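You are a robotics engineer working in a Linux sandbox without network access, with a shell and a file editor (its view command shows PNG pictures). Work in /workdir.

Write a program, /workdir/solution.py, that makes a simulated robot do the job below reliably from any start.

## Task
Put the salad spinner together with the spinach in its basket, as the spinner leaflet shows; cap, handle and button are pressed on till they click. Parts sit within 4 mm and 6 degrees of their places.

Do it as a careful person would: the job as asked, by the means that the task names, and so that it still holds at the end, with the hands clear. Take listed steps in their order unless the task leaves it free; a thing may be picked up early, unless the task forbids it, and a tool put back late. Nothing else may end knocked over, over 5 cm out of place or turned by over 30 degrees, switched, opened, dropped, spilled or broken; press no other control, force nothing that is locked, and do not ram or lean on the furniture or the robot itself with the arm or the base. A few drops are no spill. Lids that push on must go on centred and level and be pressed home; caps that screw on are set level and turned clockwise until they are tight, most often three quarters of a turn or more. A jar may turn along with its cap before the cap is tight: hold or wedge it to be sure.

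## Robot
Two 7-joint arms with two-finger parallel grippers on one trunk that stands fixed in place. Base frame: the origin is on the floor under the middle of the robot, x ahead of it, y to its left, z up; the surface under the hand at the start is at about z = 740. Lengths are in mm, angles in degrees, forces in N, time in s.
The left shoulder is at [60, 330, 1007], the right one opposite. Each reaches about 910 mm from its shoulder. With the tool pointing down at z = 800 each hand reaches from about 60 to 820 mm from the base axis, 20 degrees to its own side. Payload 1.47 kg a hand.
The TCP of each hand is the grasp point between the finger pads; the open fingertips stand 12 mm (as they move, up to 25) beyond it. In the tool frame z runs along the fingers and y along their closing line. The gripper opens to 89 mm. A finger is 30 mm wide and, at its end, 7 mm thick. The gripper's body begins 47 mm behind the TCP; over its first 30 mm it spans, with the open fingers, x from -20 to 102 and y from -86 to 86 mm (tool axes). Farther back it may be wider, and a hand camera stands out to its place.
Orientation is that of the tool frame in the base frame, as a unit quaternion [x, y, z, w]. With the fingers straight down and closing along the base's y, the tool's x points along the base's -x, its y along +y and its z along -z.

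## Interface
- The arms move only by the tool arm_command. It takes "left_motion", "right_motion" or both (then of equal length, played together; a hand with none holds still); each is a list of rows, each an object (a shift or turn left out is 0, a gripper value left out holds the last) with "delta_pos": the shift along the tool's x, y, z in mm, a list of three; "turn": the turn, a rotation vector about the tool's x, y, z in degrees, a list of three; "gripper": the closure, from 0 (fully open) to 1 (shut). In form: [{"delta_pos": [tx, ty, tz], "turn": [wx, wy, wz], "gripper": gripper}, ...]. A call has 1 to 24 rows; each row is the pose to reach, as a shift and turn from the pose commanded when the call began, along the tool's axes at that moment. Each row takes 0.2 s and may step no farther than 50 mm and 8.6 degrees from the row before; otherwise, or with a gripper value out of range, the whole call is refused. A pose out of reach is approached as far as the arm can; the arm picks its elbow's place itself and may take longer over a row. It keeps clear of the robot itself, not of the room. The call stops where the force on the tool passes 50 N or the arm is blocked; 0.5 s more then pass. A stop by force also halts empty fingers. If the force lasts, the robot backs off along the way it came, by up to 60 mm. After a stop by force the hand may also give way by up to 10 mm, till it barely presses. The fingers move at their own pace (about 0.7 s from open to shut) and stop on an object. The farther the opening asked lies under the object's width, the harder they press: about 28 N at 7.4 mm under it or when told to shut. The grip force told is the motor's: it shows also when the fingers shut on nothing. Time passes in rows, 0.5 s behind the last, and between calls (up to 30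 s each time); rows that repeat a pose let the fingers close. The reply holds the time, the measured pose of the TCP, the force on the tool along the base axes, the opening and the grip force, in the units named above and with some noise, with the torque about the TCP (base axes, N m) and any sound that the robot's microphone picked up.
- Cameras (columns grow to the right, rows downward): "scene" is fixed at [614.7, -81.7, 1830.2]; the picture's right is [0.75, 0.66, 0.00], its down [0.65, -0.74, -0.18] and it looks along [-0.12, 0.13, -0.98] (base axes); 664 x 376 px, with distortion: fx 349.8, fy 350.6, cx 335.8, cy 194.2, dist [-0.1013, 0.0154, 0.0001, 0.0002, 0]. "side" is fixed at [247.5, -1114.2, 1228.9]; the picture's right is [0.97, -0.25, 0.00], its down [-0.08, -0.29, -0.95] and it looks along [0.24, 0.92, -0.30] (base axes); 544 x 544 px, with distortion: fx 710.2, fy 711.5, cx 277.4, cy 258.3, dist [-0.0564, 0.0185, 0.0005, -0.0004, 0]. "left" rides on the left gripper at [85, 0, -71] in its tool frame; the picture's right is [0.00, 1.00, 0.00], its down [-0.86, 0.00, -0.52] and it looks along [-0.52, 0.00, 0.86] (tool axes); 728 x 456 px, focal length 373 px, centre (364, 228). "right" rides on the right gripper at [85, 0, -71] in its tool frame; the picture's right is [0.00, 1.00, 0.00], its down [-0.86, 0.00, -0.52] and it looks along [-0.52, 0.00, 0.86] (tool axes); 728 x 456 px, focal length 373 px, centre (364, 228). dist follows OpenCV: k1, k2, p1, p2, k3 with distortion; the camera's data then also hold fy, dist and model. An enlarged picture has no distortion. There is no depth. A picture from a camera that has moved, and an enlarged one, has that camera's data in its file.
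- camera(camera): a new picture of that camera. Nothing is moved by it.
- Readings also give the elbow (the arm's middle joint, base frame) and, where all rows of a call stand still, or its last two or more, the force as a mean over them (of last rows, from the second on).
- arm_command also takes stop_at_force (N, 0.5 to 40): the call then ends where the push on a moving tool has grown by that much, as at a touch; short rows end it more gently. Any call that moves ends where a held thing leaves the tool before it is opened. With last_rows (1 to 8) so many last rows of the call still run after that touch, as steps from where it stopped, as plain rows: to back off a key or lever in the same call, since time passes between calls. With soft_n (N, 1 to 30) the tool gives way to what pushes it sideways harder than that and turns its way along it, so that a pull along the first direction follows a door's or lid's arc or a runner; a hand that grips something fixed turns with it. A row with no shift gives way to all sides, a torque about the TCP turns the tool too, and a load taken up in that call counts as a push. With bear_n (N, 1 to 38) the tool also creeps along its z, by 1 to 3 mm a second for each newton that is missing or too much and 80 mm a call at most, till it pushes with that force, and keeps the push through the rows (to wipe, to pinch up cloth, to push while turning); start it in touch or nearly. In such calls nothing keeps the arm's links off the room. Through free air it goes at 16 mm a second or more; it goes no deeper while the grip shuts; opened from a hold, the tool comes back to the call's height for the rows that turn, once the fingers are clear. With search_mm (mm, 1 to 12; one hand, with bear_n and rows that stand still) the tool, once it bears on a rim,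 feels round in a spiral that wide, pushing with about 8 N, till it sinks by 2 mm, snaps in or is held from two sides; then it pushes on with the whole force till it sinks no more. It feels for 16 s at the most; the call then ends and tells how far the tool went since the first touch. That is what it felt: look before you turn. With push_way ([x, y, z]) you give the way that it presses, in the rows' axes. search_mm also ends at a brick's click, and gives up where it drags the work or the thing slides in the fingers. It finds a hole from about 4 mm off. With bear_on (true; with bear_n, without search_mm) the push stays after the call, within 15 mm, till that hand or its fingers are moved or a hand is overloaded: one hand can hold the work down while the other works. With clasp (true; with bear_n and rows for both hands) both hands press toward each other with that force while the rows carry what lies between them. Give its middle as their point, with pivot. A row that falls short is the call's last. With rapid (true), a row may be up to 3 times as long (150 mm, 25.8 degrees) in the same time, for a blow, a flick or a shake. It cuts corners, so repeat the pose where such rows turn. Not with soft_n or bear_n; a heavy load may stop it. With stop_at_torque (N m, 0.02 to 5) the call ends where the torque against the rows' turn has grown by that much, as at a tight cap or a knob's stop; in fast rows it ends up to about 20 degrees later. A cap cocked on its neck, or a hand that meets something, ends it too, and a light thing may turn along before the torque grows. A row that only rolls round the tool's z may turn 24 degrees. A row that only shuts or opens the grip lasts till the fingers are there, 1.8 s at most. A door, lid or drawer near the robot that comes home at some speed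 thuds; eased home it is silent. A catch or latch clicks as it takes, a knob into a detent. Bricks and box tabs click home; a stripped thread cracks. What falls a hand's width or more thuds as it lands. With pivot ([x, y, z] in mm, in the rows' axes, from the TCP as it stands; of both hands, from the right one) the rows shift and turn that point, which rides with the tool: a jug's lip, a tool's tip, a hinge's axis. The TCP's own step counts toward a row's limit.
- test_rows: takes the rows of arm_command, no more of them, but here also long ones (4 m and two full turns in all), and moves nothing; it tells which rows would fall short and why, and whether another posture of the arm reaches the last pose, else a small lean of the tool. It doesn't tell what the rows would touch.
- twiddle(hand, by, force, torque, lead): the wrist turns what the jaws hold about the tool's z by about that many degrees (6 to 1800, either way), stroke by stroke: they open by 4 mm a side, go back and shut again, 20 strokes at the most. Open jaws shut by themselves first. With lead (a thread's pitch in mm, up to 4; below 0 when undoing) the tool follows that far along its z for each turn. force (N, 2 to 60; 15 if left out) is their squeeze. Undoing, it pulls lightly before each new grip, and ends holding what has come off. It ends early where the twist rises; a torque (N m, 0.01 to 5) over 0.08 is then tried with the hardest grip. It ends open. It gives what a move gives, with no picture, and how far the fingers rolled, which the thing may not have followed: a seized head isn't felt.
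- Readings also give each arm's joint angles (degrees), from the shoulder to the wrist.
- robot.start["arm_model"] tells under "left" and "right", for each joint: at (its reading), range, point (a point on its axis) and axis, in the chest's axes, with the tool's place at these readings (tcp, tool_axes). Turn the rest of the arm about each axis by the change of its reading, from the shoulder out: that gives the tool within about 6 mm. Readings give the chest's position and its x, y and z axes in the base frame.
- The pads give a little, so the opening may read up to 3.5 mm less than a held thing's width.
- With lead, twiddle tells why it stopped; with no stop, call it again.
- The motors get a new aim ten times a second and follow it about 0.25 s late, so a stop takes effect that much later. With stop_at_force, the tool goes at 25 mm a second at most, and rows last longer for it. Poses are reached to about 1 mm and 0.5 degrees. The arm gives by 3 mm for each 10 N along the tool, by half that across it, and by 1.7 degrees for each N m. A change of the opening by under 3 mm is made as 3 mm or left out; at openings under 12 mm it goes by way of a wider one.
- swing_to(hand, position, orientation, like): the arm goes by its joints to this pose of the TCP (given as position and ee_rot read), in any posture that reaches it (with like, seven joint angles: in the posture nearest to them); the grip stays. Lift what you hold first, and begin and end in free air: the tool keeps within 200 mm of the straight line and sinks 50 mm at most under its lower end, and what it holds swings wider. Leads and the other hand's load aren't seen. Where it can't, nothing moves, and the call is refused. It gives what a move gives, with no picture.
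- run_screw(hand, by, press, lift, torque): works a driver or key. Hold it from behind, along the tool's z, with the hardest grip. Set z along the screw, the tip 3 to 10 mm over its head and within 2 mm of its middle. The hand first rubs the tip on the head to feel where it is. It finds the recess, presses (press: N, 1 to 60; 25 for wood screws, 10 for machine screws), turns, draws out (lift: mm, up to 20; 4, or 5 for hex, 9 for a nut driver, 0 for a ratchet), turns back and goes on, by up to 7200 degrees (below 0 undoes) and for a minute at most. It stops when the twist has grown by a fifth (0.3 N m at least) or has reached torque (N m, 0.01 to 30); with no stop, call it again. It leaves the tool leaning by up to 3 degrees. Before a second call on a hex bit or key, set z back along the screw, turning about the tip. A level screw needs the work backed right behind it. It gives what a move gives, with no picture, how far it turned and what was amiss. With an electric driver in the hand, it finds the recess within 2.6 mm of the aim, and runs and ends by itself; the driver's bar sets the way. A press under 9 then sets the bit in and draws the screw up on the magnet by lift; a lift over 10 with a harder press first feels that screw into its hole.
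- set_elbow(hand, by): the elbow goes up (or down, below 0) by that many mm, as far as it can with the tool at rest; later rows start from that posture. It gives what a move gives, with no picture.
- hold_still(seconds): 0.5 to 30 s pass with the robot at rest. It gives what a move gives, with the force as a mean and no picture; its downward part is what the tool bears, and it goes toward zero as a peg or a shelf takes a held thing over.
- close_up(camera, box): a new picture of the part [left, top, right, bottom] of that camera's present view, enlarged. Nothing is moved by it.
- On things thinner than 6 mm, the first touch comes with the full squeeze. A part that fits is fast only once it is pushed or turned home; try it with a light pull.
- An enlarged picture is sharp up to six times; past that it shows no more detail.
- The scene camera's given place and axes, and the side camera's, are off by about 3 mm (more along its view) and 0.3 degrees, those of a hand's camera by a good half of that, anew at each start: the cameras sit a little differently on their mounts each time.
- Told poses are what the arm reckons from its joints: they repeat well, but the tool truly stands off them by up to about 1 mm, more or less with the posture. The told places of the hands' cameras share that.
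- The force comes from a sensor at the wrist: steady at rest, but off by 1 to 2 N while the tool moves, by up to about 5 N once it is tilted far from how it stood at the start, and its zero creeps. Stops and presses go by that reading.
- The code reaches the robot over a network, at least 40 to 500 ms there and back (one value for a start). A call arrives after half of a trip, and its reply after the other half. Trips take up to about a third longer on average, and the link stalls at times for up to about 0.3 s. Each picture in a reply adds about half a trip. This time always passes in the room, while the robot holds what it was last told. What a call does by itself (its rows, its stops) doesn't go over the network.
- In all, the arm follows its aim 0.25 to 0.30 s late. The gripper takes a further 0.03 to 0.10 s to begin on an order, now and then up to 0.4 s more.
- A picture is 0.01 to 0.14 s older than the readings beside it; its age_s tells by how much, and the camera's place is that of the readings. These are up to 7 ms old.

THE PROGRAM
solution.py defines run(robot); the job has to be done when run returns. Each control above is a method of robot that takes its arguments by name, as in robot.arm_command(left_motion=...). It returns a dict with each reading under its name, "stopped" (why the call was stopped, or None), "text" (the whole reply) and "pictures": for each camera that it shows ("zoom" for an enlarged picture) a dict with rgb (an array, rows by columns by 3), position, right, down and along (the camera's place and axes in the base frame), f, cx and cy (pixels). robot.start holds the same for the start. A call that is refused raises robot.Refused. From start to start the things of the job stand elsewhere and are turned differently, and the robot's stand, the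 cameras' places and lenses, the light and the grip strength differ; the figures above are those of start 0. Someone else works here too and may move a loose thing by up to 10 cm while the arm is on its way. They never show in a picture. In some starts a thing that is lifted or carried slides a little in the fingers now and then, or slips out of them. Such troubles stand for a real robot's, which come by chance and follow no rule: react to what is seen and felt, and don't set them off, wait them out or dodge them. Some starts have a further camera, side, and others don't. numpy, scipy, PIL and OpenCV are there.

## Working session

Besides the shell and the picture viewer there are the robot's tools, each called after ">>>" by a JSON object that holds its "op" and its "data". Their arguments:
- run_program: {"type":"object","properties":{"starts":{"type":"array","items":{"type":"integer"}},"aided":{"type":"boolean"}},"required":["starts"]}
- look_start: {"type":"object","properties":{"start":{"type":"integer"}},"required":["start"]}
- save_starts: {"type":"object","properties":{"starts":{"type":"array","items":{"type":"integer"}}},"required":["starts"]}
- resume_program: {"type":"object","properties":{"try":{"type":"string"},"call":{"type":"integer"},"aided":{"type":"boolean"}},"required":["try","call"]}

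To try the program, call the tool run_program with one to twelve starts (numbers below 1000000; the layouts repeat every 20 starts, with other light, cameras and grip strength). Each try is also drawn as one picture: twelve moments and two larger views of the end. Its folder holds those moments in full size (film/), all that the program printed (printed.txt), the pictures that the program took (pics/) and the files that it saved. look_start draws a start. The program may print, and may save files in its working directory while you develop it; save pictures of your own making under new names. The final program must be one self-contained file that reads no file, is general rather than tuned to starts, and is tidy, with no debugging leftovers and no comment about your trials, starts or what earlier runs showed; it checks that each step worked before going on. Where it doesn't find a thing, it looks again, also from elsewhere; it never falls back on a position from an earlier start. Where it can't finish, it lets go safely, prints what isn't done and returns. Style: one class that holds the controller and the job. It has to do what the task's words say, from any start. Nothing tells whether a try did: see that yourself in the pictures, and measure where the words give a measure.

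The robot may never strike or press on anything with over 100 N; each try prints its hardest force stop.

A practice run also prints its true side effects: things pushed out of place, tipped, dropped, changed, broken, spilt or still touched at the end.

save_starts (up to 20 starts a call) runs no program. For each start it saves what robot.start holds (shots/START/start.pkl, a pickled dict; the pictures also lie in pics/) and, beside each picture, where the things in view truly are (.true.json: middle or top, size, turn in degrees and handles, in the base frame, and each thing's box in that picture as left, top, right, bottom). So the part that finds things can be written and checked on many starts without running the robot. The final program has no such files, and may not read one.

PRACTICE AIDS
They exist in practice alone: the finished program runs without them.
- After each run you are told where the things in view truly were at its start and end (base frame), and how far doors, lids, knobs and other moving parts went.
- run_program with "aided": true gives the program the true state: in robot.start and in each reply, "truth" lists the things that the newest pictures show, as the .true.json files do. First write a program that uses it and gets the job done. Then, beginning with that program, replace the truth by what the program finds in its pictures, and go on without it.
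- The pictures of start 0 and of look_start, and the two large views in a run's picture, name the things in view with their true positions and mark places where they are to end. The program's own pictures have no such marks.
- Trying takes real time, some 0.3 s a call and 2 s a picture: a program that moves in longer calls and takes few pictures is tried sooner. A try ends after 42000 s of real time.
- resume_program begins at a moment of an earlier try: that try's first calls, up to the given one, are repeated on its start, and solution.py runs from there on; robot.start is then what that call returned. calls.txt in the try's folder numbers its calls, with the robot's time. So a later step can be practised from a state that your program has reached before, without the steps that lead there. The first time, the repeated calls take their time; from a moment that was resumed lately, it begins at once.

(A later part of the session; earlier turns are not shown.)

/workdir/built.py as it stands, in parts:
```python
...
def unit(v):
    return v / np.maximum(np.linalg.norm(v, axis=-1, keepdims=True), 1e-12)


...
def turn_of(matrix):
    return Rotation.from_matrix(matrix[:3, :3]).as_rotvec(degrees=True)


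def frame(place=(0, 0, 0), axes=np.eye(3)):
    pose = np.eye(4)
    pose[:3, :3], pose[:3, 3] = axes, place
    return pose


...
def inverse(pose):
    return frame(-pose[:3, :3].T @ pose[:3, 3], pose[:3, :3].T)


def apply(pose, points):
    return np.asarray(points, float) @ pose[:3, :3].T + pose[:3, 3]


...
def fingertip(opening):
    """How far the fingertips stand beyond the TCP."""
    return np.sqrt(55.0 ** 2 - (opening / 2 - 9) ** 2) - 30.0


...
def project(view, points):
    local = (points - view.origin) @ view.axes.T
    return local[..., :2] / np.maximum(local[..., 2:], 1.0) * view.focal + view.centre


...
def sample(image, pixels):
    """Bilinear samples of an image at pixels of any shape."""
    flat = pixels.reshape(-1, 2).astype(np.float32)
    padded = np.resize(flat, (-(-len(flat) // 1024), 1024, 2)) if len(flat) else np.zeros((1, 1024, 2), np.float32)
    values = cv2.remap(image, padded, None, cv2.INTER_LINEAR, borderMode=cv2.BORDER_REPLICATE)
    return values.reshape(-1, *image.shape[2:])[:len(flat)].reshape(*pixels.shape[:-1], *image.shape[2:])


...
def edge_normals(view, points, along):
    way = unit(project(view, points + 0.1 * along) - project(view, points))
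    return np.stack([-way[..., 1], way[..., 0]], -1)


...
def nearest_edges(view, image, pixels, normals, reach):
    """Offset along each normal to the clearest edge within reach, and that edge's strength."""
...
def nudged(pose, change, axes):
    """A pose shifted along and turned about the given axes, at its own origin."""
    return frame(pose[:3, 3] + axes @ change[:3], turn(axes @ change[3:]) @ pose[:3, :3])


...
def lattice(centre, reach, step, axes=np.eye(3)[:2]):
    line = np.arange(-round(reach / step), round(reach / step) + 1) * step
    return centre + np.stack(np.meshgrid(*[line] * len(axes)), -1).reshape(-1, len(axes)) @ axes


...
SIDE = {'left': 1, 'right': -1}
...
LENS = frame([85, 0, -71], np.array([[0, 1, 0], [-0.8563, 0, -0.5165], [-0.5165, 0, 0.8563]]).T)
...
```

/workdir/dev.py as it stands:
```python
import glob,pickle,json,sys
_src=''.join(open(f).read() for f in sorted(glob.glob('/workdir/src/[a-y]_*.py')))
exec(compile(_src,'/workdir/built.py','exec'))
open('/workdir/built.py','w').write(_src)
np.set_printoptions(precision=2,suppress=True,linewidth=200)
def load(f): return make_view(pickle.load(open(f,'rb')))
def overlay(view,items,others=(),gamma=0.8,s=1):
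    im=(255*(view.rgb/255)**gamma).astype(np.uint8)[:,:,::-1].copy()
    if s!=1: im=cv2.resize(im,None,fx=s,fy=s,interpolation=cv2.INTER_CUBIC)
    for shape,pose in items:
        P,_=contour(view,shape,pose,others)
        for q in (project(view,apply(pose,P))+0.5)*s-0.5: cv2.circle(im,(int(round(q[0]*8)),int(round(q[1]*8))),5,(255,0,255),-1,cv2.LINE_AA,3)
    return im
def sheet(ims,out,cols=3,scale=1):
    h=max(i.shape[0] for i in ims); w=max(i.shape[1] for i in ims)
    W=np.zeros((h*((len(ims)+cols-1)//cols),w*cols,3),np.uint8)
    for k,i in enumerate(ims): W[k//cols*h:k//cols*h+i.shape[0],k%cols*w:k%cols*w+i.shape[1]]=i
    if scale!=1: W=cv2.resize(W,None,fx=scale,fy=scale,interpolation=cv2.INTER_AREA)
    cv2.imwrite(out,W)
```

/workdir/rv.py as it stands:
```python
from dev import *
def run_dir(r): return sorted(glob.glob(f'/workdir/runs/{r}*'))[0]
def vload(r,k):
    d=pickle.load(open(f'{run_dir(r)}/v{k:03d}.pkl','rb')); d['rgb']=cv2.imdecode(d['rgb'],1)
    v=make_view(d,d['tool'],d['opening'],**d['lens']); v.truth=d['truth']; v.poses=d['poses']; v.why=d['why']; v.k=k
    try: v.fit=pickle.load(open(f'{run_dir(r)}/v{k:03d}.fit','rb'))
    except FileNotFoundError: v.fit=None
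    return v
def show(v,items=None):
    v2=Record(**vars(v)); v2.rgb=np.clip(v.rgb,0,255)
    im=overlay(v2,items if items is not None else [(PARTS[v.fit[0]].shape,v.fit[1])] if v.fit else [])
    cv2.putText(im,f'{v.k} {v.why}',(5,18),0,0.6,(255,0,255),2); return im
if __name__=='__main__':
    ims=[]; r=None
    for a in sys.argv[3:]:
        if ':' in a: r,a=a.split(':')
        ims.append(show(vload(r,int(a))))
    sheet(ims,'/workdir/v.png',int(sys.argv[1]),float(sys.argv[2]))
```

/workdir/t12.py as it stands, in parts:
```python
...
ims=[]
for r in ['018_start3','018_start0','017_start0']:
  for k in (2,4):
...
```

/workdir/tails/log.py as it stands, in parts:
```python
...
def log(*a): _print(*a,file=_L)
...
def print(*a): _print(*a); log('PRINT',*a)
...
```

View /workdir/v.png

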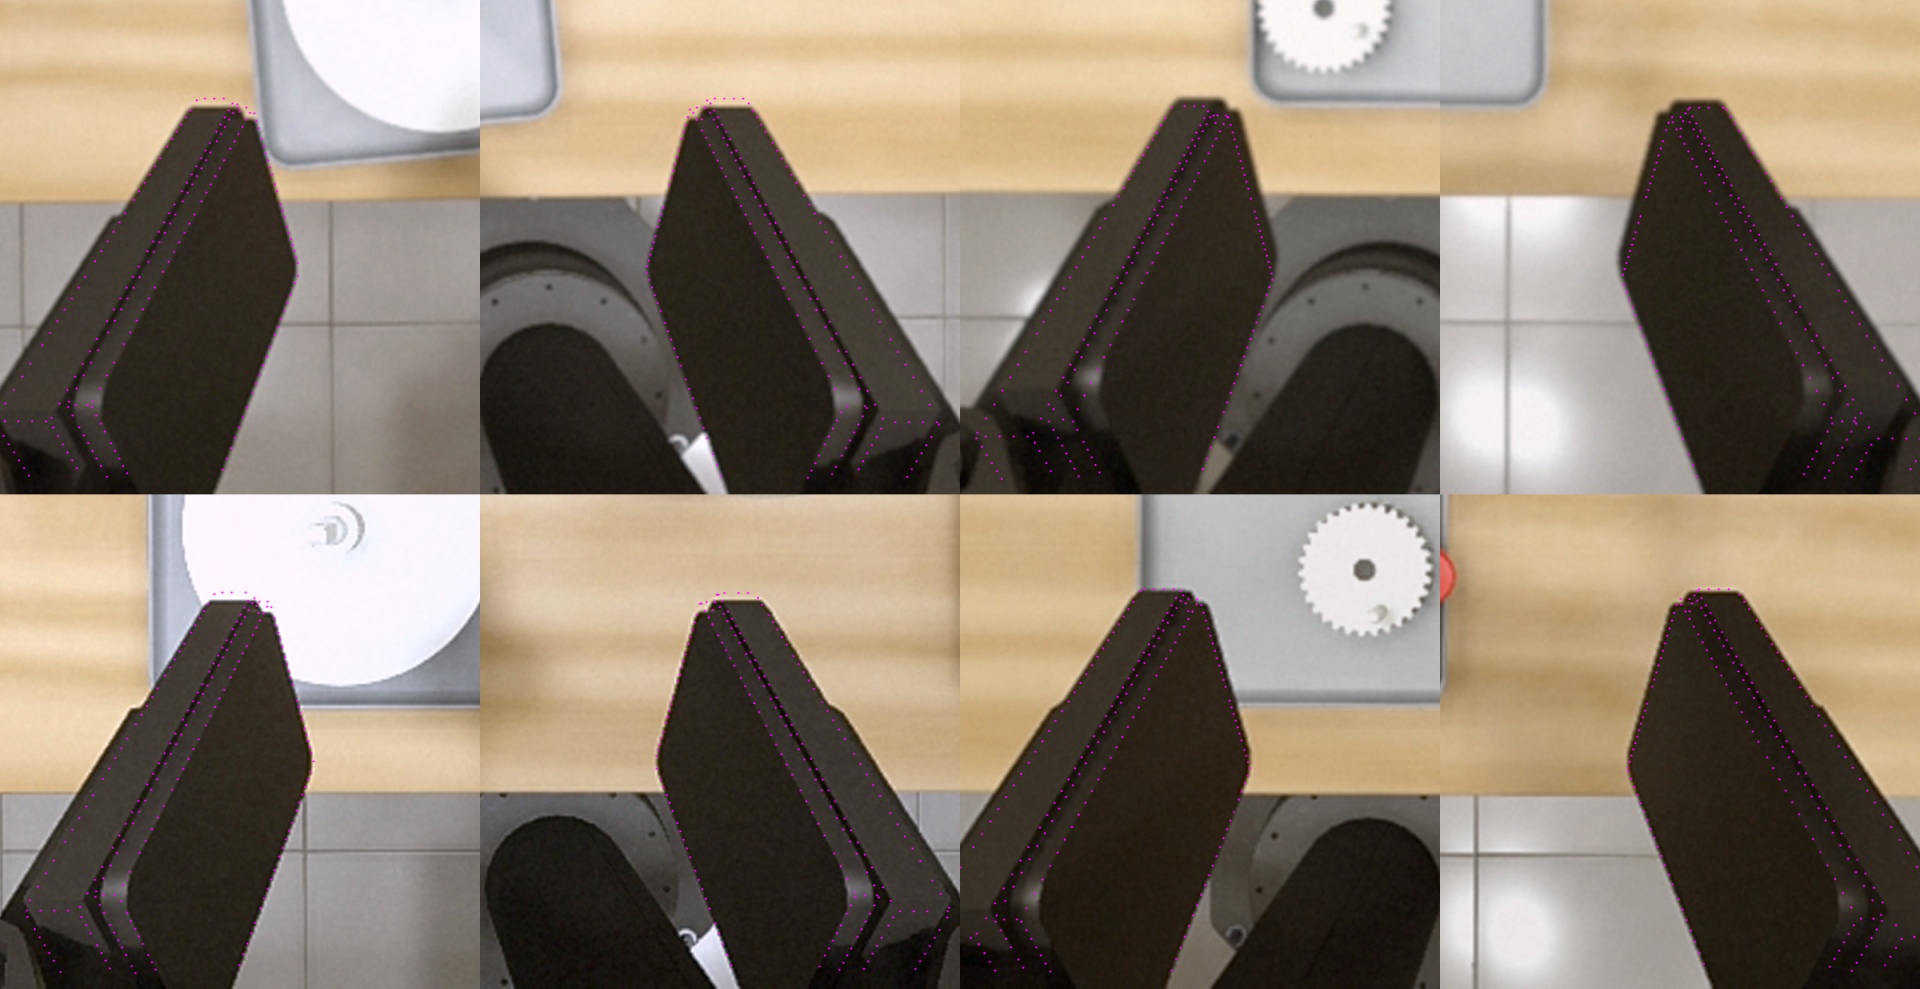

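```bash
cd /workdir && ls shots | tr '\n' ' '; cat > t13.py <<'EOF'
from rv import *
for r in ['018_start3']:
  for k in range(2,70,3):
    try: d=pickle.load(open(f'{run_dir(r)}/v{k:03d}.pkl','rb'))
    except: continue
    A=np.array([d[q] for q in('right','down','along')])
    print(k,d['why'],apply(inverse(d['tool']),d['position']),turn_of(inverse(d['tool']@LENS)@frame(d['position'],A.T)),d.get('age_s'))
print(d.keys())
s=pickle.load(open('shots/3/start.pkl','rb')); print(s.keys())
ims=[]
for st in (0,3,5,7):
    s=pickle.load(open(f'shots/{st}/start.pkl','rb'))
    im=s['pictures']['right']['rgb'][270:456,90:230,::-1]
    ims.append(cv2.resize((255*(im/255)**0.6).astype(np.uint8),None,fx=4,fy=4,interpolation=cv2.INTER_CUBIC))
sheet(ims,'v.png',4,0.8)
EOF
python3 t13.py
```

```text
0 1 10 11 12 13 14 15 16 17 18 19 2 3 4 5 6 7 8 9 2 ('persist', 'run') [ 86.2    0.4  -71.24] [-0.09 -0.14  0.02] 0.026
5 ('identify', 'search') [ 86.01   0.31 -71.12] [-0.1  -0.05  0.09] 0.052
8 ('identify', 'search') [ 86.01   0.31 -71.12] [-0.1  -0.05  0.09] 0.022
11 ('identify', 'search') [ 84.12  -1.18 -71.1 ] [-0.23  0.09 -0.16] 0.026
14 ('identify', 'search') [ 84.12  -1.18 -71.1 ] [-0.23  0.09 -0.16] 0.053
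17 ('inspect', 'gauge_base') [ 86.05   0.17 -71.41] [-0.06 -0.05 -0.03] 0.033
20 ('inspect', 'take') [ 85.46   0.45 -71.44] [-0.08 -0.03 -0.01] 0.034
23 ('inspect', 'verify') [ 85.95  -0.18 -71.48] [-0.12  0.01  0.01] 0.025
26 ('inspect', 'take') [ 85.36  -0.73 -71.83] [-0.17  0.07  0.07] 0.047
29 ('verify', 'run') [ 85.59  -0.65 -71.1 ] [-0.13  0.06  0.07] 0.025
32 ('inspect', 'take') [ 84.35  -0.71 -71.87] [0.06 0.22 0.11] 0.037
35 ('find', 'assemble') [ 85.85  -0.54 -70.58] [-0.28  0.03 -0.04] 0.031
38 ('spinner_at', 'watch_spinner') [ 84.63   0.98 -70.5 ] [-0.08  0.12  0.07] 0.054
41 ('find', 'assemble') [ 85.83   1.29 -71.44] [ 0.01 -0.14  0.14] 0.039
44 ('measure_hold', 'put') [ 84.6    0.27 -71.72] [-0.09  0.02 -0.02] 0.05
47 ('spinner_at', 'watch_spinner') [ 84.95   0.98 -70.53] [-0.08  0.12  0.08] 0.038
50 ('find', 'assemble') [ 83.78  -0.07 -70.63] [-0.16  0.01  0.11] 0.039
53 ('measure_hold', 'put') [ 83.77  -0.19 -69.94] [-0.11 -0.06  0.02] 0.05
56 ('spinner_at', 'watch_spinner') [ 84.33   0.84 -71.48] [ 0.06 -0.04 -0.02] 0.023
59 ('identify', 'search') [ 84.23  -0.61 -71.07] [-0.14  0.1  -0.06] 0.025
62 ('sight_seat', 'run') [ 83.73  -0.81 -70.25] [-0.03 -0.14 -0.09] 0.046
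65 ('identify', 'search') [ 85.1   -1.02 -70.4 ] [-0.19  0.    0.05] 0.03
68 ('sight_seat', 'run') [ 83.43   0.56 -70.91] [-0.05 -0.21  0.11] 0.025
dict_keys(['position', 'right', 'down', 'along', 'f', 'cx', 'cy', 'age_s', 'rgb', 'tool', 'opening', 'lens', 'truth', 'poses', 'why'])
dict_keys(['stopped', 'text', 'time', 'left_position', 'left_ee_rot', 'left_contact_force', 'left_ft_torque', 'left_opening', 'left_grip_force', 'left_joint angles', 'left_elbow', 'right_position', 'right_ee_rot', 'right_contact_force', 'right_ft_torque', 'right_opening', 'right_grip_force', 'right_joint angles', 'right_elbow', 'chest position', 'chest axes', 'pictures', 'arm_model'])
```

View /workdir/v.png

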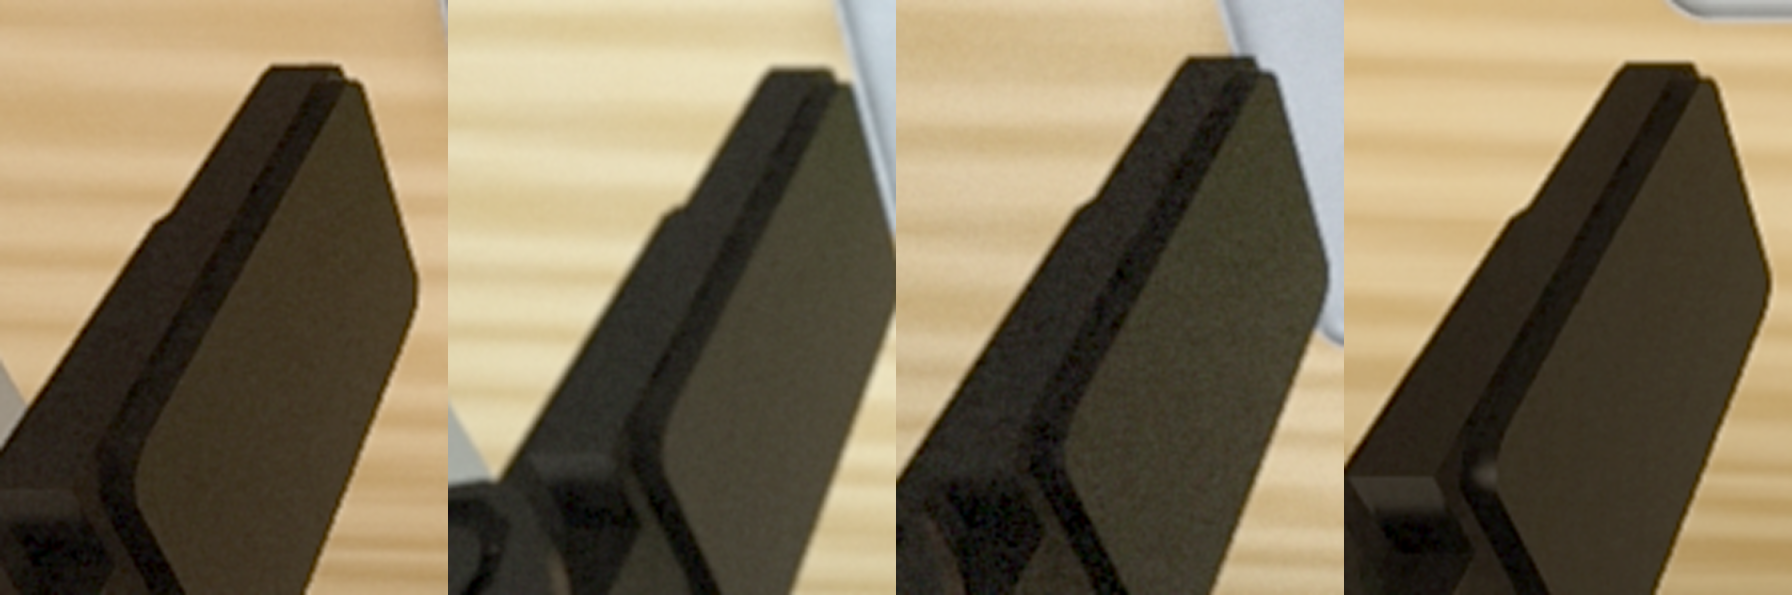

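```bash
cd /workdir && cat > t14.py <<'EOF'
from rv import *
from scipy.optimize import least_squares
def segs(p):
    a,b,c,d,e=p
    return np.array([[[11,0,-a],[-10,0,-a]],[[-b,0,-7],[-b,0,-30]],[[c,5.6,-d],[c,3,-d]],[[c,e,-16],[c,e,-4]]])
N=[20,20,8,14]
def edges(p,o):
    S=segs(p)+[0,o/2,fingertip(o)]
    P=np.vstack([np.linspace(s[0],s[1],n) for s,n in zip(S,N)]); A=np.vstack([np.tile(unit(s[1]-s[0]),(n,1)) for s,n in zip(S,N)])
    return np.vstack([P,P*[1,-1,1]]),np.vstack([A,-A*[1,-1,1]])
p0=np.array([1.9,14.5,15.5,1.4,6.5])
def cam(rgb,f,mount): return Record(rgb=np.float32(rgb),axes=mount[:3,:3].T,origin=mount[:3,3],focal=f,centre=np.array([363.5,227.5]))
def observe(rgb,f,o,p):
    v=cam(rgb,f,LENS); P,A=edges(p,o); im=cv2.GaussianBlur(np.float32(rgb).mean(2),(0,0),1.0)
    S=lattice(np.zeros(3),6,0.5,v.axes[:2]); S=np.vstack([S+k*v.axes[2] for k in np.arange(-14,14.1,1)])
    n=edge_normals(v,P,A); px=project(v,P-S[:,None])
    sc=np.clip(np.log((sample(im,px-2*n)+10)/(sample(im,px+2*n)+10)),-.5,1).mean(1)
    if np.abs(sc.min())>sc.max(): print('sign')
    s=S[sc.argmax()]; px=px[sc.argmax()]
    g,st=nearest_edges(v,im[...,None].repeat(3,2),px,n,3)
    return s,sc.max(),px+g[:,None]*n,n,st
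if __name__=='__main__':
  O=[]
  for st in sorted(map(int,__import__('os').listdir('shots'))):
    s=pickle.load(open(f'shots/{st}/start.pkl','rb'))
    for h in SIDE:
        pic=s['pictures'][h]; o=s[h+'_opening']
        T=frame(s[h+'_position'],Rotation.from_quat(s[h+'_ee_rot']).as_matrix())
        r=observe(pic['rgb'],pic['f'],o,p0); O.append((st,h,pic['f'],o,*r,apply(inverse(T),pic['position'])-LENS[:3,3]))
  def res(p,ob,m):
    v=cam(np.zeros((1,1,3)),ob[2],nudged(LENS,m,LENS[:3,:3])); P,A=edges(p,ob[3])
    return ((project(v,P)-ob[6])*ob[7]).sum(1)*np.clip(ob[8]/10,0,1)
  def one(p,ob):
    return least_squares(lambda m:np.r_[res(p,ob,m)/0.5,m/[5,5,10,.2,.2,.2]],np.r_[LENS[:3,:3].T@ob[4],0,0,0],loss='soft_l1').x
  p=p0
  for it in range(4):
    M=np.array([one(p,ob) for ob in O]); mean=M.mean(0)
    print(it,p,'mean',mean,'sd',M.std(0),'rms',np.sqrt(np.mean([res(p,ob,m)**2 for ob,m in zip(O,M)])))
    def tot(q): 
        return np.concatenate([res(q[:5],ob,m-mean*0+np.r_[-mean[:3],-mean[3:]]) for ob,m in zip(O,M)]+[(q-p0)*0.3])
    p=least_squares(tot,p,loss='soft_l1').x
  for ob,m in zip(O,M): print(ob[:4],'%.2f'%ob[5],m,'%.2f'%res(p,ob,m).std(),ob[9])
EOF
python3 t14.py
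```

```text
sign
sign
sign
sign
sign
sign
sign
sign
sign
sign
sign
sign
sign
sign
sign
sign
sign
sign
sign
sign
sign
sign
sign
sign
sign
sign
sign
sign
sign
sign
sign
sign
sign
sign
sign
sign
sign
sign
sign
sign
0 [ 1.9 14.5 15.5  1.4  6.5] mean [  0.57  -4.8  -11.54   0.03  -0.02  -0.02] sd [2.   1.77 3.66 0.14 0.25 0.27] rms 0.7678548348637584
1 [ -5.16  23.98  -1.43 -13.69  11.54] mean [ 0.46  0.02  0.27 -0.02  0.02 -0.04] sd [1.81 1.79 3.47 0.26 0.28 0.22] rms 0.759097116853153
2 [ -5.14  23.97  -5.52 -18.29  14.37] mean [ 0.42  0.07  0.28  0.    0.03 -0.05] sd [1.85 1.83 3.5  0.3  0.4  0.23] rms 0.7568742988614046
3 [ -5.12  23.97  -9.42 -22.69  17.09] mean [ 0.37  0.09  0.27  0.01  0.05 -0.05] sd [1.91 1.84 3.53 0.3  0.51 0.23] rms 0.753389864579188
(0, 'left', 373.4, 88.8) 0.09 [ 5.52  4.9   7.61 -0.02  0.07 -0.48] 0.78 [-0.55 -0.51 -0.33]
(0, 'right', 373.4, 88.8) 0.12 [ 0.11 -0.84  5.89  0.03 -0.03 -0.1 ] 0.56 [1.16 0.87 0.33]
(1, 'left', 373.4, 88.8) 0.10 [ 0.12 -1.43 -2.06 -0.18  0.24 -0.06] 0.65 [ 0.4 -0.4 -0.3]
(1, 'right', 373.4, 88.8) 0.11 [-2.11 -1.68 -2.13 -0.08  0.03  0.12] 0.58 [-0.8   0.74  0.5 ]
(2, 'left', 373.4, 88.9) 0.13 [ 1.45 -1.31 -2.15 -0.05 -1.01 -0.02] 0.98 [ 0.76 -0.43 -0.67]
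(2, 'right', 373.4, 88.9) 0.11 [-0.03 -0.69 -1.53  0.16  0.18 -0.19] 0.74 [-0.58  1.03  0.26]
(3, 'left', 373.4, 88.7) 0.13 [ 0.83 -1.32 -2.22 -0.05  0.1  -0.09] 1.01 [-0.54 -0.23 -0.67]
(3, 'right', 373.4, 88.7) 0.09 [-2.43 -1.01 -3.07  0.22  0.38 -0.25] 0.98 [1.16 0.06 0.43]
(4, 'left', 373.4, 88.7) 0.14 [-1.45  1.92 -2.31 -0.11 -0.01 -0.02] 0.82 [-0.6  0.4 -0.4]
(4, 'right', 373.4, 88.7) 0.10 [ 4.05  4.3  12.53  0.07  0.69 -0.39] 0.81 [ 1.3 -0.8  0.3]
(5, 'left', 373.4, 88.7) 0.18 [-1.85 -0.58  5.91  0.15  0.54 -0.01] 0.45 [ 0.24 -0.64 -0.33]
(5, 'right', 373.4, 88.7) 0.15 [-0.34 -1.02  3.17 -0.03  0.07 -0.05] 0.59 [-0.2  1.1  0.6]
(6, 'left', 373.4, 88.8) 0.12 [-0.8   0.87  0.24  0.64 -0.1   0.02] 0.56 [-0.4   0.47 -0.3 ]
(6, 'right', 373.4, 88.8) 0.10 [ 0.44  1.36 -0.6  -0.02 -0.17  0.07] 0.67 [ 0.6  -0.53  0.2 ]
(7, 'left', 373.4, 88.8) 0.15 [ 1.45  1.98  0.35 -0.    0.2   0.  ] 1.01 [ 0.6  0.2 -0.6]
(7, 'right', 373.4, 88.8) 0.11 [ 2.66 -1.11 -2.22  0.18 -0.01  0.18] 0.94 [-0.9 -0.3  0.3]
(8, 'left', 373.4, 88.7) 0.13 [ 0.45 -1.24  1.07 -0.11  0.03 -0.04] 0.75 [-0.25 -0.39 -0.53]
(8, 'right', 373.4, 88.7) 0.06 [ 5.05  5.72  6.69 -0.02  0.19 -0.03] 0.74 [0.5 0.9 0.4]
(9, 'left', 373.4, 88.8) 0.13 [ 1.68  0.84 -1.59 -0.09 -0.34  0.34] 0.79 [ 0.5   0.39 -0.5 ]
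(9, 'right', 373.4, 88.8) 0.14 [-0.53 -0.89 -1.69 -0.1   0.25 -0.08] 0.64 [-0.54 -0.9   0.23]
(10, 'left', 373.4, 88.9) 0.14 [-0.08 -0.69 -1.49  0.1  -0.13  0.24] 0.80 [ 0.8 -0.2 -0.6]
(10, 'right', 373.4, 88.9) 0.11 [ 2.14  0.13 -0.46  0.16 -0.19 -0.28] 0.74 [-1.34  0.4   0.33]
(11, 'left', 373.4, 88.8) 0.15 [-1.08 -1.07 -1.82 -0.06  0.64 -0.51] 0.85 [ 0.2   0.87 -0.3 ]
(11, 'right', 373.4, 88.8) 0.05 [-2.02 -0.71  1.34 -0.04 -0.1   0.08] 0.62 [ 0.5  -1.01  0.7 ]
(12, 'left', 373.4, 88.8) 0.18 [ 1.18 -0.19 -1.01 -1.07  0.07  0.36] 0.89 [ 0.24 -0.43 -0.33]
(12, 'right', 373.4, 88.8) 0.13 [ 0.58 -0.32  5.47 -0.26 -0.13 -0.17] 0.62 [-0.35  1.34  0.23]
(13, 'left', 373.4, 88.8) 0.15 [ 1.05 -1.67 -0.98 -0.11  0.49  0.22] 0.77 [ 0.9  0.3 -0.8]
(13, 'right', 373.4, 88.8) 0.09 [ 4.4   0.87  1.09  0.93 -1.92  0.06] 0.68 [-1.4  -0.37  0.5 ]
(14, 'left', 373.4, 88.8) 0.16 [-0.45 -1.38 -3.03 -0.12 -0.11 -0.21] 0.39 [ 0.  -1.1 -0.6]
(14, 'right', 373.4, 88.8) 0.16 [-1.54  0.03  2.1   0.1  -0.11 -0.09] 0.73 [0.26 1.26 0.53]
(15, 'left', 373.4, 88.8) 0.13 [-0.85  0.57  4.32 -0.   -0.04 -0.02] 0.69 [ 0.5  -0.33 -0.5 ]
(15, 'right', 373.4, 88.8) 0.11 [-1.05  0.51 -2.03 -0.17  1.12 -0.73] 0.89 [-0.4  1.1  0.4]
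(16, 'left', 373.4, 88.8) 0.12 [ 0.86  3.01 -2.12 -0.01  0.04  0.24] 0.66 [-0.44  0.07 -0.87]
(16, 'right', 373.4, 88.8) 0.11 [-0.13 -2.15 -2.37 -0.38 -0.   -0.17] 0.85 [1.06 0.17 0.73]
(17, 'left', 373.4, 88.7) 0.08 [-1.78 -1.54 -0.61 -0.04  1.5  -0.01] 0.79 [-0.84 -0.27 -0.57]
(17, 'right', 373.4, 88.7) 0.09 [ 1.15  1.5  -3.06  0.71  0.01  0.21] 0.67 [1.34 0.25 0.47]
(18, 'left', 373.4, 88.8) 0.13 [-2.28 -1.64 -0.45 -0.3   0.26 -0.34] 0.79 [ 0.3  0.  -0.4]
(18, 'right', 373.4, 88.8) 0.12 [-0.15  1.7  -2.47  0.26 -0.03 -0.26] 0.60 [-0.9  -0.39  0.4 ]
(19, 'left', 373.4, 88.8) 0.09 [ 0.05 -1.29 -3.32 -0.02 -0.22  0.24] 0.71 [-0.46  0.6  -0.83]
(19, 'right', 373.4, 88.8) 0.11 [ 0.59 -0.9  -0.01  0.11 -0.47  0.06] 0.66 [ 1.   -0.27  0.3 ]
```

```bash
cd /workdir && sed -i 's/sample(im,px-2\*n)+10)\/(sample(im,px+2\*n)+10/sample(im,px+2*n)+10)\/(sample(im,px-2*n)+10/' t14.py && python3 t14.py
```

```text
0 [ 1.9 14.5 15.5  1.4  6.5] mean [-0.06 -1.18  0.6  -0.86  0.    0.01] sd [0.92 0.94 2.32 0.21 0.08 0.09] rms 1.290627731221034
1 [ 1.55 14.38 13.68  0.03  8.54] mean [-0.02  0.03 -0.01  0.02 -0.01  0.02] sd [0.95 0.93 2.32 0.15 0.08 0.1 ] rms 0.2417578278968989
2 [ 1.55 14.38 14.67  1.19  7.8 ] mean [-0.02  0.04 -0.01  0.02 -0.01  0.02] sd [0.94 0.94 2.32 0.16 0.08 0.1 ] rms 0.24049709509429915
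3 [ 1.55 14.38 15.21  1.81  7.41] mean [-0.02  0.05 -0.01  0.03 -0.01  0.02] sd [0.93 0.94 2.32 0.16 0.08 0.1 ] rms 0.24014220073412623
(0, 'left', 373.4, 88.8) 0.92 [-0.67 -1.4  -1.89 -0.06  0.03  0.01] 0.40 [-0.55 -0.51 -0.33]
(0, 'right', 373.4, 88.8) 0.97 [ 0.14  0.85  3.73  0.04 -0.04 -0.08] 0.10 [1.16 0.87 0.33]
(1, 'left', 373.4, 88.8) 0.94 [ 1.01 -1.19 -0.42 -0.09 -0.1   0.13] 0.66 [ 0.4 -0.4 -0.3]
(1, 'right', 373.4, 88.8) 0.98 [-1.83 -0.34 -2.35  0.07  0.    0.09] 0.11 [-0.8   0.74  0.5 ]
(2, 'left', 373.4, 88.9) 0.89 [-0.46 -2.3   0.5  -0.23 -0.09  0.14] 0.28 [ 0.76 -0.43 -0.67]
(2, 'right', 373.4, 88.9) 0.99 [ 0.64 -0.32 -1.01  0.01 -0.04 -0.01] 0.12 [-0.58  1.03  0.26]
(3, 'left', 373.4, 88.7) 0.98 [ 0.96 -0.89 -0.73  0.17  0.04  0.01] 0.17 [-0.54 -0.23 -0.67]
(3, 'right', 373.4, 88.7) 1.00 [-0.99  0.24 -2.9   0.5  -0.05 -0.12] 0.24 [1.16 0.06 0.43]
(4, 'left', 373.4, 88.7) 0.94 [-1.25  0.73  1.26  0.12 -0.02 -0.07] 0.31 [-0.6  0.4 -0.4]
(4, 'right', 373.4, 88.7) 0.99 [-1.89 -0.87 -2.19 -0.1  -0.04  0.09] 0.11 [ 1.3 -0.8  0.3]
(5, 'left', 373.4, 88.7) 0.87 [-0.34  1.    3.12 -0.14 -0.03  0.15] 0.24 [ 0.24 -0.64 -0.33]
(5, 'right', 373.4, 88.7) 0.97 [ 0.04  1.76  0.57  0.4  -0.11 -0.05] 0.15 [-0.2  1.1  0.6]
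(6, 'left', 373.4, 88.8) 0.93 [-0.89  0.46  0.27 -0.09 -0.08 -0.13] 0.11 [-0.4   0.47 -0.3 ]
(6, 'right', 373.4, 88.8) 0.97 [-0.09 -0.15  2.65 -0.14  0.05  0.11] 0.11 [ 0.6  -0.53  0.2 ]
(7, 'left', 373.4, 88.8) 0.94 [1.5  0.32 4.24 0.08 0.14 0.01] 0.34 [ 0.6  0.2 -0.6]
(7, 'right', 373.4, 88.8) 0.96 [ 0.02  0.65  2.39 -0.02 -0.12 -0.19] 0.11 [-0.9 -0.3  0.3]
(8, 'left', 373.4, 88.7) 0.93 [ 0.64  1.02 -0.82 -0.08  0.03  0.03] 0.13 [-0.25 -0.39 -0.53]
(8, 'right', 373.4, 88.7) 0.97 [-0.04  0.92 -0.53 -0.13  0.1  -0.01] 0.13 [0.5 0.9 0.4]
(9, 'left', 373.4, 88.8) 0.88 [-0.06 -0.06  1.34  0.02  0.18 -0.02] 0.22 [ 0.5   0.39 -0.5 ]
(9, 'right', 373.4, 88.8) 1.00 [ 0.43 -0.14 -1.49 -0.16 -0.1   0.06] 0.24 [-0.54 -0.9   0.23]
(10, 'left', 373.4, 88.9) 0.98 [-0.88 -0.   -1.53 -0.06  0.11 -0.05] 0.18 [ 0.8 -0.2 -0.6]
(10, 'right', 373.4, 88.9) 0.96 [ 1.03  0.15 -3.05 -0.16 -0.05  0.02] 0.22 [-1.34  0.4   0.33]
(11, 'left', 373.4, 88.8) 0.91 [ 1.   -2.17  1.73 -0.11  0.06  0.14] 0.16 [ 0.2   0.87 -0.3 ]
(11, 'right', 373.4, 88.8) 0.93 [-1.27 -0.37 -0.21 -0.04 -0.03  0.1 ] 0.13 [ 0.5  -1.01  0.7 ]
(12, 'left', 373.4, 88.8) 0.86 [ 0.62 -1.12  3.79 -0.02  0.05  0.02] 0.17 [ 0.24 -0.43 -0.33]
(12, 'right', 373.4, 88.8) 0.97 [ 0.48  0.05  5.64 -0.13 -0.01  0.07] 0.16 [-0.35  1.34  0.23]
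(13, 'left', 373.4, 88.8) 0.91 [ 1.75  0.07 -1.87  0.06 -0.06 -0.09] 0.14 [ 0.9  0.3 -0.8]
(13, 'right', 373.4, 88.8) 0.98 [-0.66  0.3  -1.4   0.21 -0.12 -0.03] 0.32 [-1.4  -0.37  0.5 ]
(14, 'left', 373.4, 88.8) 1.00 [-0.34  0.66 -4.21  0.03  0.01  0.06] 0.22 [ 0.  -1.1 -0.6]
(14, 'right', 373.4, 88.8) 0.99 [-1.15  0.39  2.03 -0.03 -0.14  0.05] 0.10 [0.26 1.26 0.53]
(15, 'left', 373.4, 88.8) 0.88 [-0.73  2.38  2.    0.13  0.    0.06] 0.19 [ 0.5  -0.33 -0.5 ]
(15, 'right', 373.4, 88.8) 0.98 [ 1.39 -1.35 -1.09  0.02 -0.13  0.12] 0.24 [-0.4  1.1  0.4]
(16, 'left', 373.4, 88.8) 0.92 [ 0.75  0.46  3.06  0.06 -0.03  0.16] 0.12 [-0.44  0.07 -0.87]
(16, 'right', 373.4, 88.8) 0.96 [ 0.31 -0.71 -2.11 -0.   -0.13 -0.06] 0.10 [1.06 0.17 0.73]
(17, 'left', 373.4, 88.7) 1.00 [ 1.7   0.63 -2.2  -0.01 -0.06 -0.03] 0.19 [-0.84 -0.27 -0.57]
(17, 'right', 373.4, 88.7) 0.95 [ 0.58  0.33 -0.45  0.48  0.13  0.1 ] 0.31 [1.34 0.25 0.47]
(18, 'left', 373.4, 88.8) 0.97 [-1.24  0.37 -1.57  0.07  0.17  0.13] 0.27 [ 0.3  0.  -0.4]
(18, 'right', 373.4, 88.8) 0.98 [-0.04  0.87 -0.15  0.2   0.01 -0.17] 0.14 [-0.9  -0.39  0.4 ]
(19, 'left', 373.4, 88.8) 0.93 [-0.76 -0.11 -3.59 -0.06 -0.04 -0.18] 0.20 [-0.46  0.6  -0.83]
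(19, 'right', 373.4, 88.8) 0.96 [-0.42  0.72 -1.13  0.23 -0.01  0.13] 0.14 [ 1.   -0.27  0.3 ]
```

```bash
cd /workdir && cat > t15.py <<'EOF'
from t14 import *
FE=np.array([[[11, 0, -1.55], [-10, 0, -1.55]], [[-14.4, 0, -7], [-14.4, 0, -30]],
                         [[15.2, 6.2, -1.8], [15.2, 3.6, -1.8]], [[15.2, 7.4, -16], [15.2, 7.4, -4]]])
def mount(rgb,f,o,FE=FE):
    view=cam(rgb,f,LENS)
    ends = FE + [0, o / 2, fingertip(o)]
    ends = np.vstack([ends, ends[:, ::-1] * [1, -1, 1]])
    points = np.linspace(ends[:, 0], ends[:, 1], 16, axis=1).reshape(-1, 3)
    normals = edge_normals(view, points, np.repeat(unit(ends[:, 1] - ends[:, 0]), 16, 0))
    shift = np.zeros(3)
    for step in (0.7, 0.2, 0.05):
        light = cv2.GaussianBlur(view.rgb.mean(2), (0, 0), 0.8 + step)
        shifts = lattice(shift, 7 * step, step, view.axes * [[1], [1], [2.3]])
        pixels = project(view, points - shifts[:, None])
        contrast = np.sqrt(np.maximum(sample(light, pixels + normals) - sample(light, pixels - normals), 0)).mean(1)
        shift = shifts[contrast.argmax()]
    return view.axes@shift,contrast.max()
if __name__=='__main__':
  M=[]
  import time;t=time.time()
  for st in range(20):
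    s=pickle.load(open(f'shots/{st}/start.pkl','rb'))
    out=[]
    for h in SIDE:
        pic=s['pictures'][h]; m=mount(pic['rgb'],pic['f'],s[h+'_opening']); M.append(m[0]); out+=[*m]
    print(st,*out)
  print(np.mean(M,0),np.std(M,0),time.time()-t)
  for r in ['018_start3','018_start0','017_start0']:
   for k in (2,4):
    d=pickle.load(open(f'{run_dir(r)}/v{k:03d}.pkl','rb')); print(r,k,mount(cv2.imdecode(d['rgb'],1),d['f'],d['opening']))
EOF
python3 t15.py
```

```text
0 [-0.6  -1.35 -1.84] 9.458594 [0.15 0.75 3.8 ] 9.379605
1 [ 0.7  -1.1  -0.35] 9.176445 [-1.9  -0.45 -2.3 ] 11.297299
2 [-0.75 -1.8   0.35] 10.014181 [ 0.55 -0.3  -0.92] 9.502113
3 [ 1.05 -1.2  -0.69] 9.06423 [-1.   -0.65 -2.65] 9.379397
4 [-1.25  0.55  1.27] 10.096247 [-2.05 -0.6  -2.19] 10.531527
5 [-0.55  1.2   3.11] 8.562258 [-0.15  1.05  0.81] 9.7113285
6 [-0.95  0.7   0.23] 9.549137 [-0.1   0.15  2.53] 9.1950035
7 [1.75 0.25 4.26] 9.141802 [-0.1   0.75  2.42] 8.985091
8 [ 0.7   1.15 -0.81] 9.262486 [ 0.2   1.15 -0.46] 10.810148
9 [ 0.35 -0.15  1.38] 8.527309 [ 0.15  0.15 -1.5 ] 11.106243
10 [-0.6   0.15 -1.61] 9.595936 [ 0.9   0.5  -3.11] 11.154022
11 [ 1.   -2.    1.73] 9.660316 [-1.4  -0.25 -0.23] 9.450943
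12 [ 0.7  -1.15  3.91] 10.231577 [0.4  0.25 5.64] 10.296579
13 [ 1.7   0.05 -1.96] 8.758931 [-0.9  -0.1  -1.15] 9.522194
14 [-0.4   0.6  -4.14] 10.711997 [-1.5   0.45  2.07] 10.695052
15 [-0.8   2.1   2.07] 7.8343215 [ 1.   -1.45 -1.04] 10.306625
16 [0.55 0.35 3.11] 9.900849 [ 0.1  -0.75 -2.07] 10.383671
17 [ 1.6   0.6  -2.07] 10.591496 [ 0.75 -0.55 -0.23] 8.621174
18 [-0.95  0.25 -1.5 ] 9.01705 [ 0.1   0.55 -0.12] 10.116991
19 [-0.7   0.05 -3.57] 9.818657 [-0.55  0.25 -0.92] 9.257135
[-0.07  0.    0.03] [0.94 0.87 2.3 ] 4.163451433181763
018_start3 2 (array([ 1.05, -1.2 , -0.69]), np.float32(9.075897))
018_start3 4 (array([-1.  , -0.65, -2.65]), np.float32(8.07647))
018_start0 2 (array([-0.6 , -1.35, -1.84]), np.float32(9.944736))
018_start0 4 (array([0.15, 0.75, 3.8 ]), np.float32(8.838894))
017_start0 2 (array([-0.6 , -1.35, -1.84]), np.float32(9.95219))
017_start0 4 (array([0.1 , 0.75, 3.8 ]), np.float32(8.851217))
```

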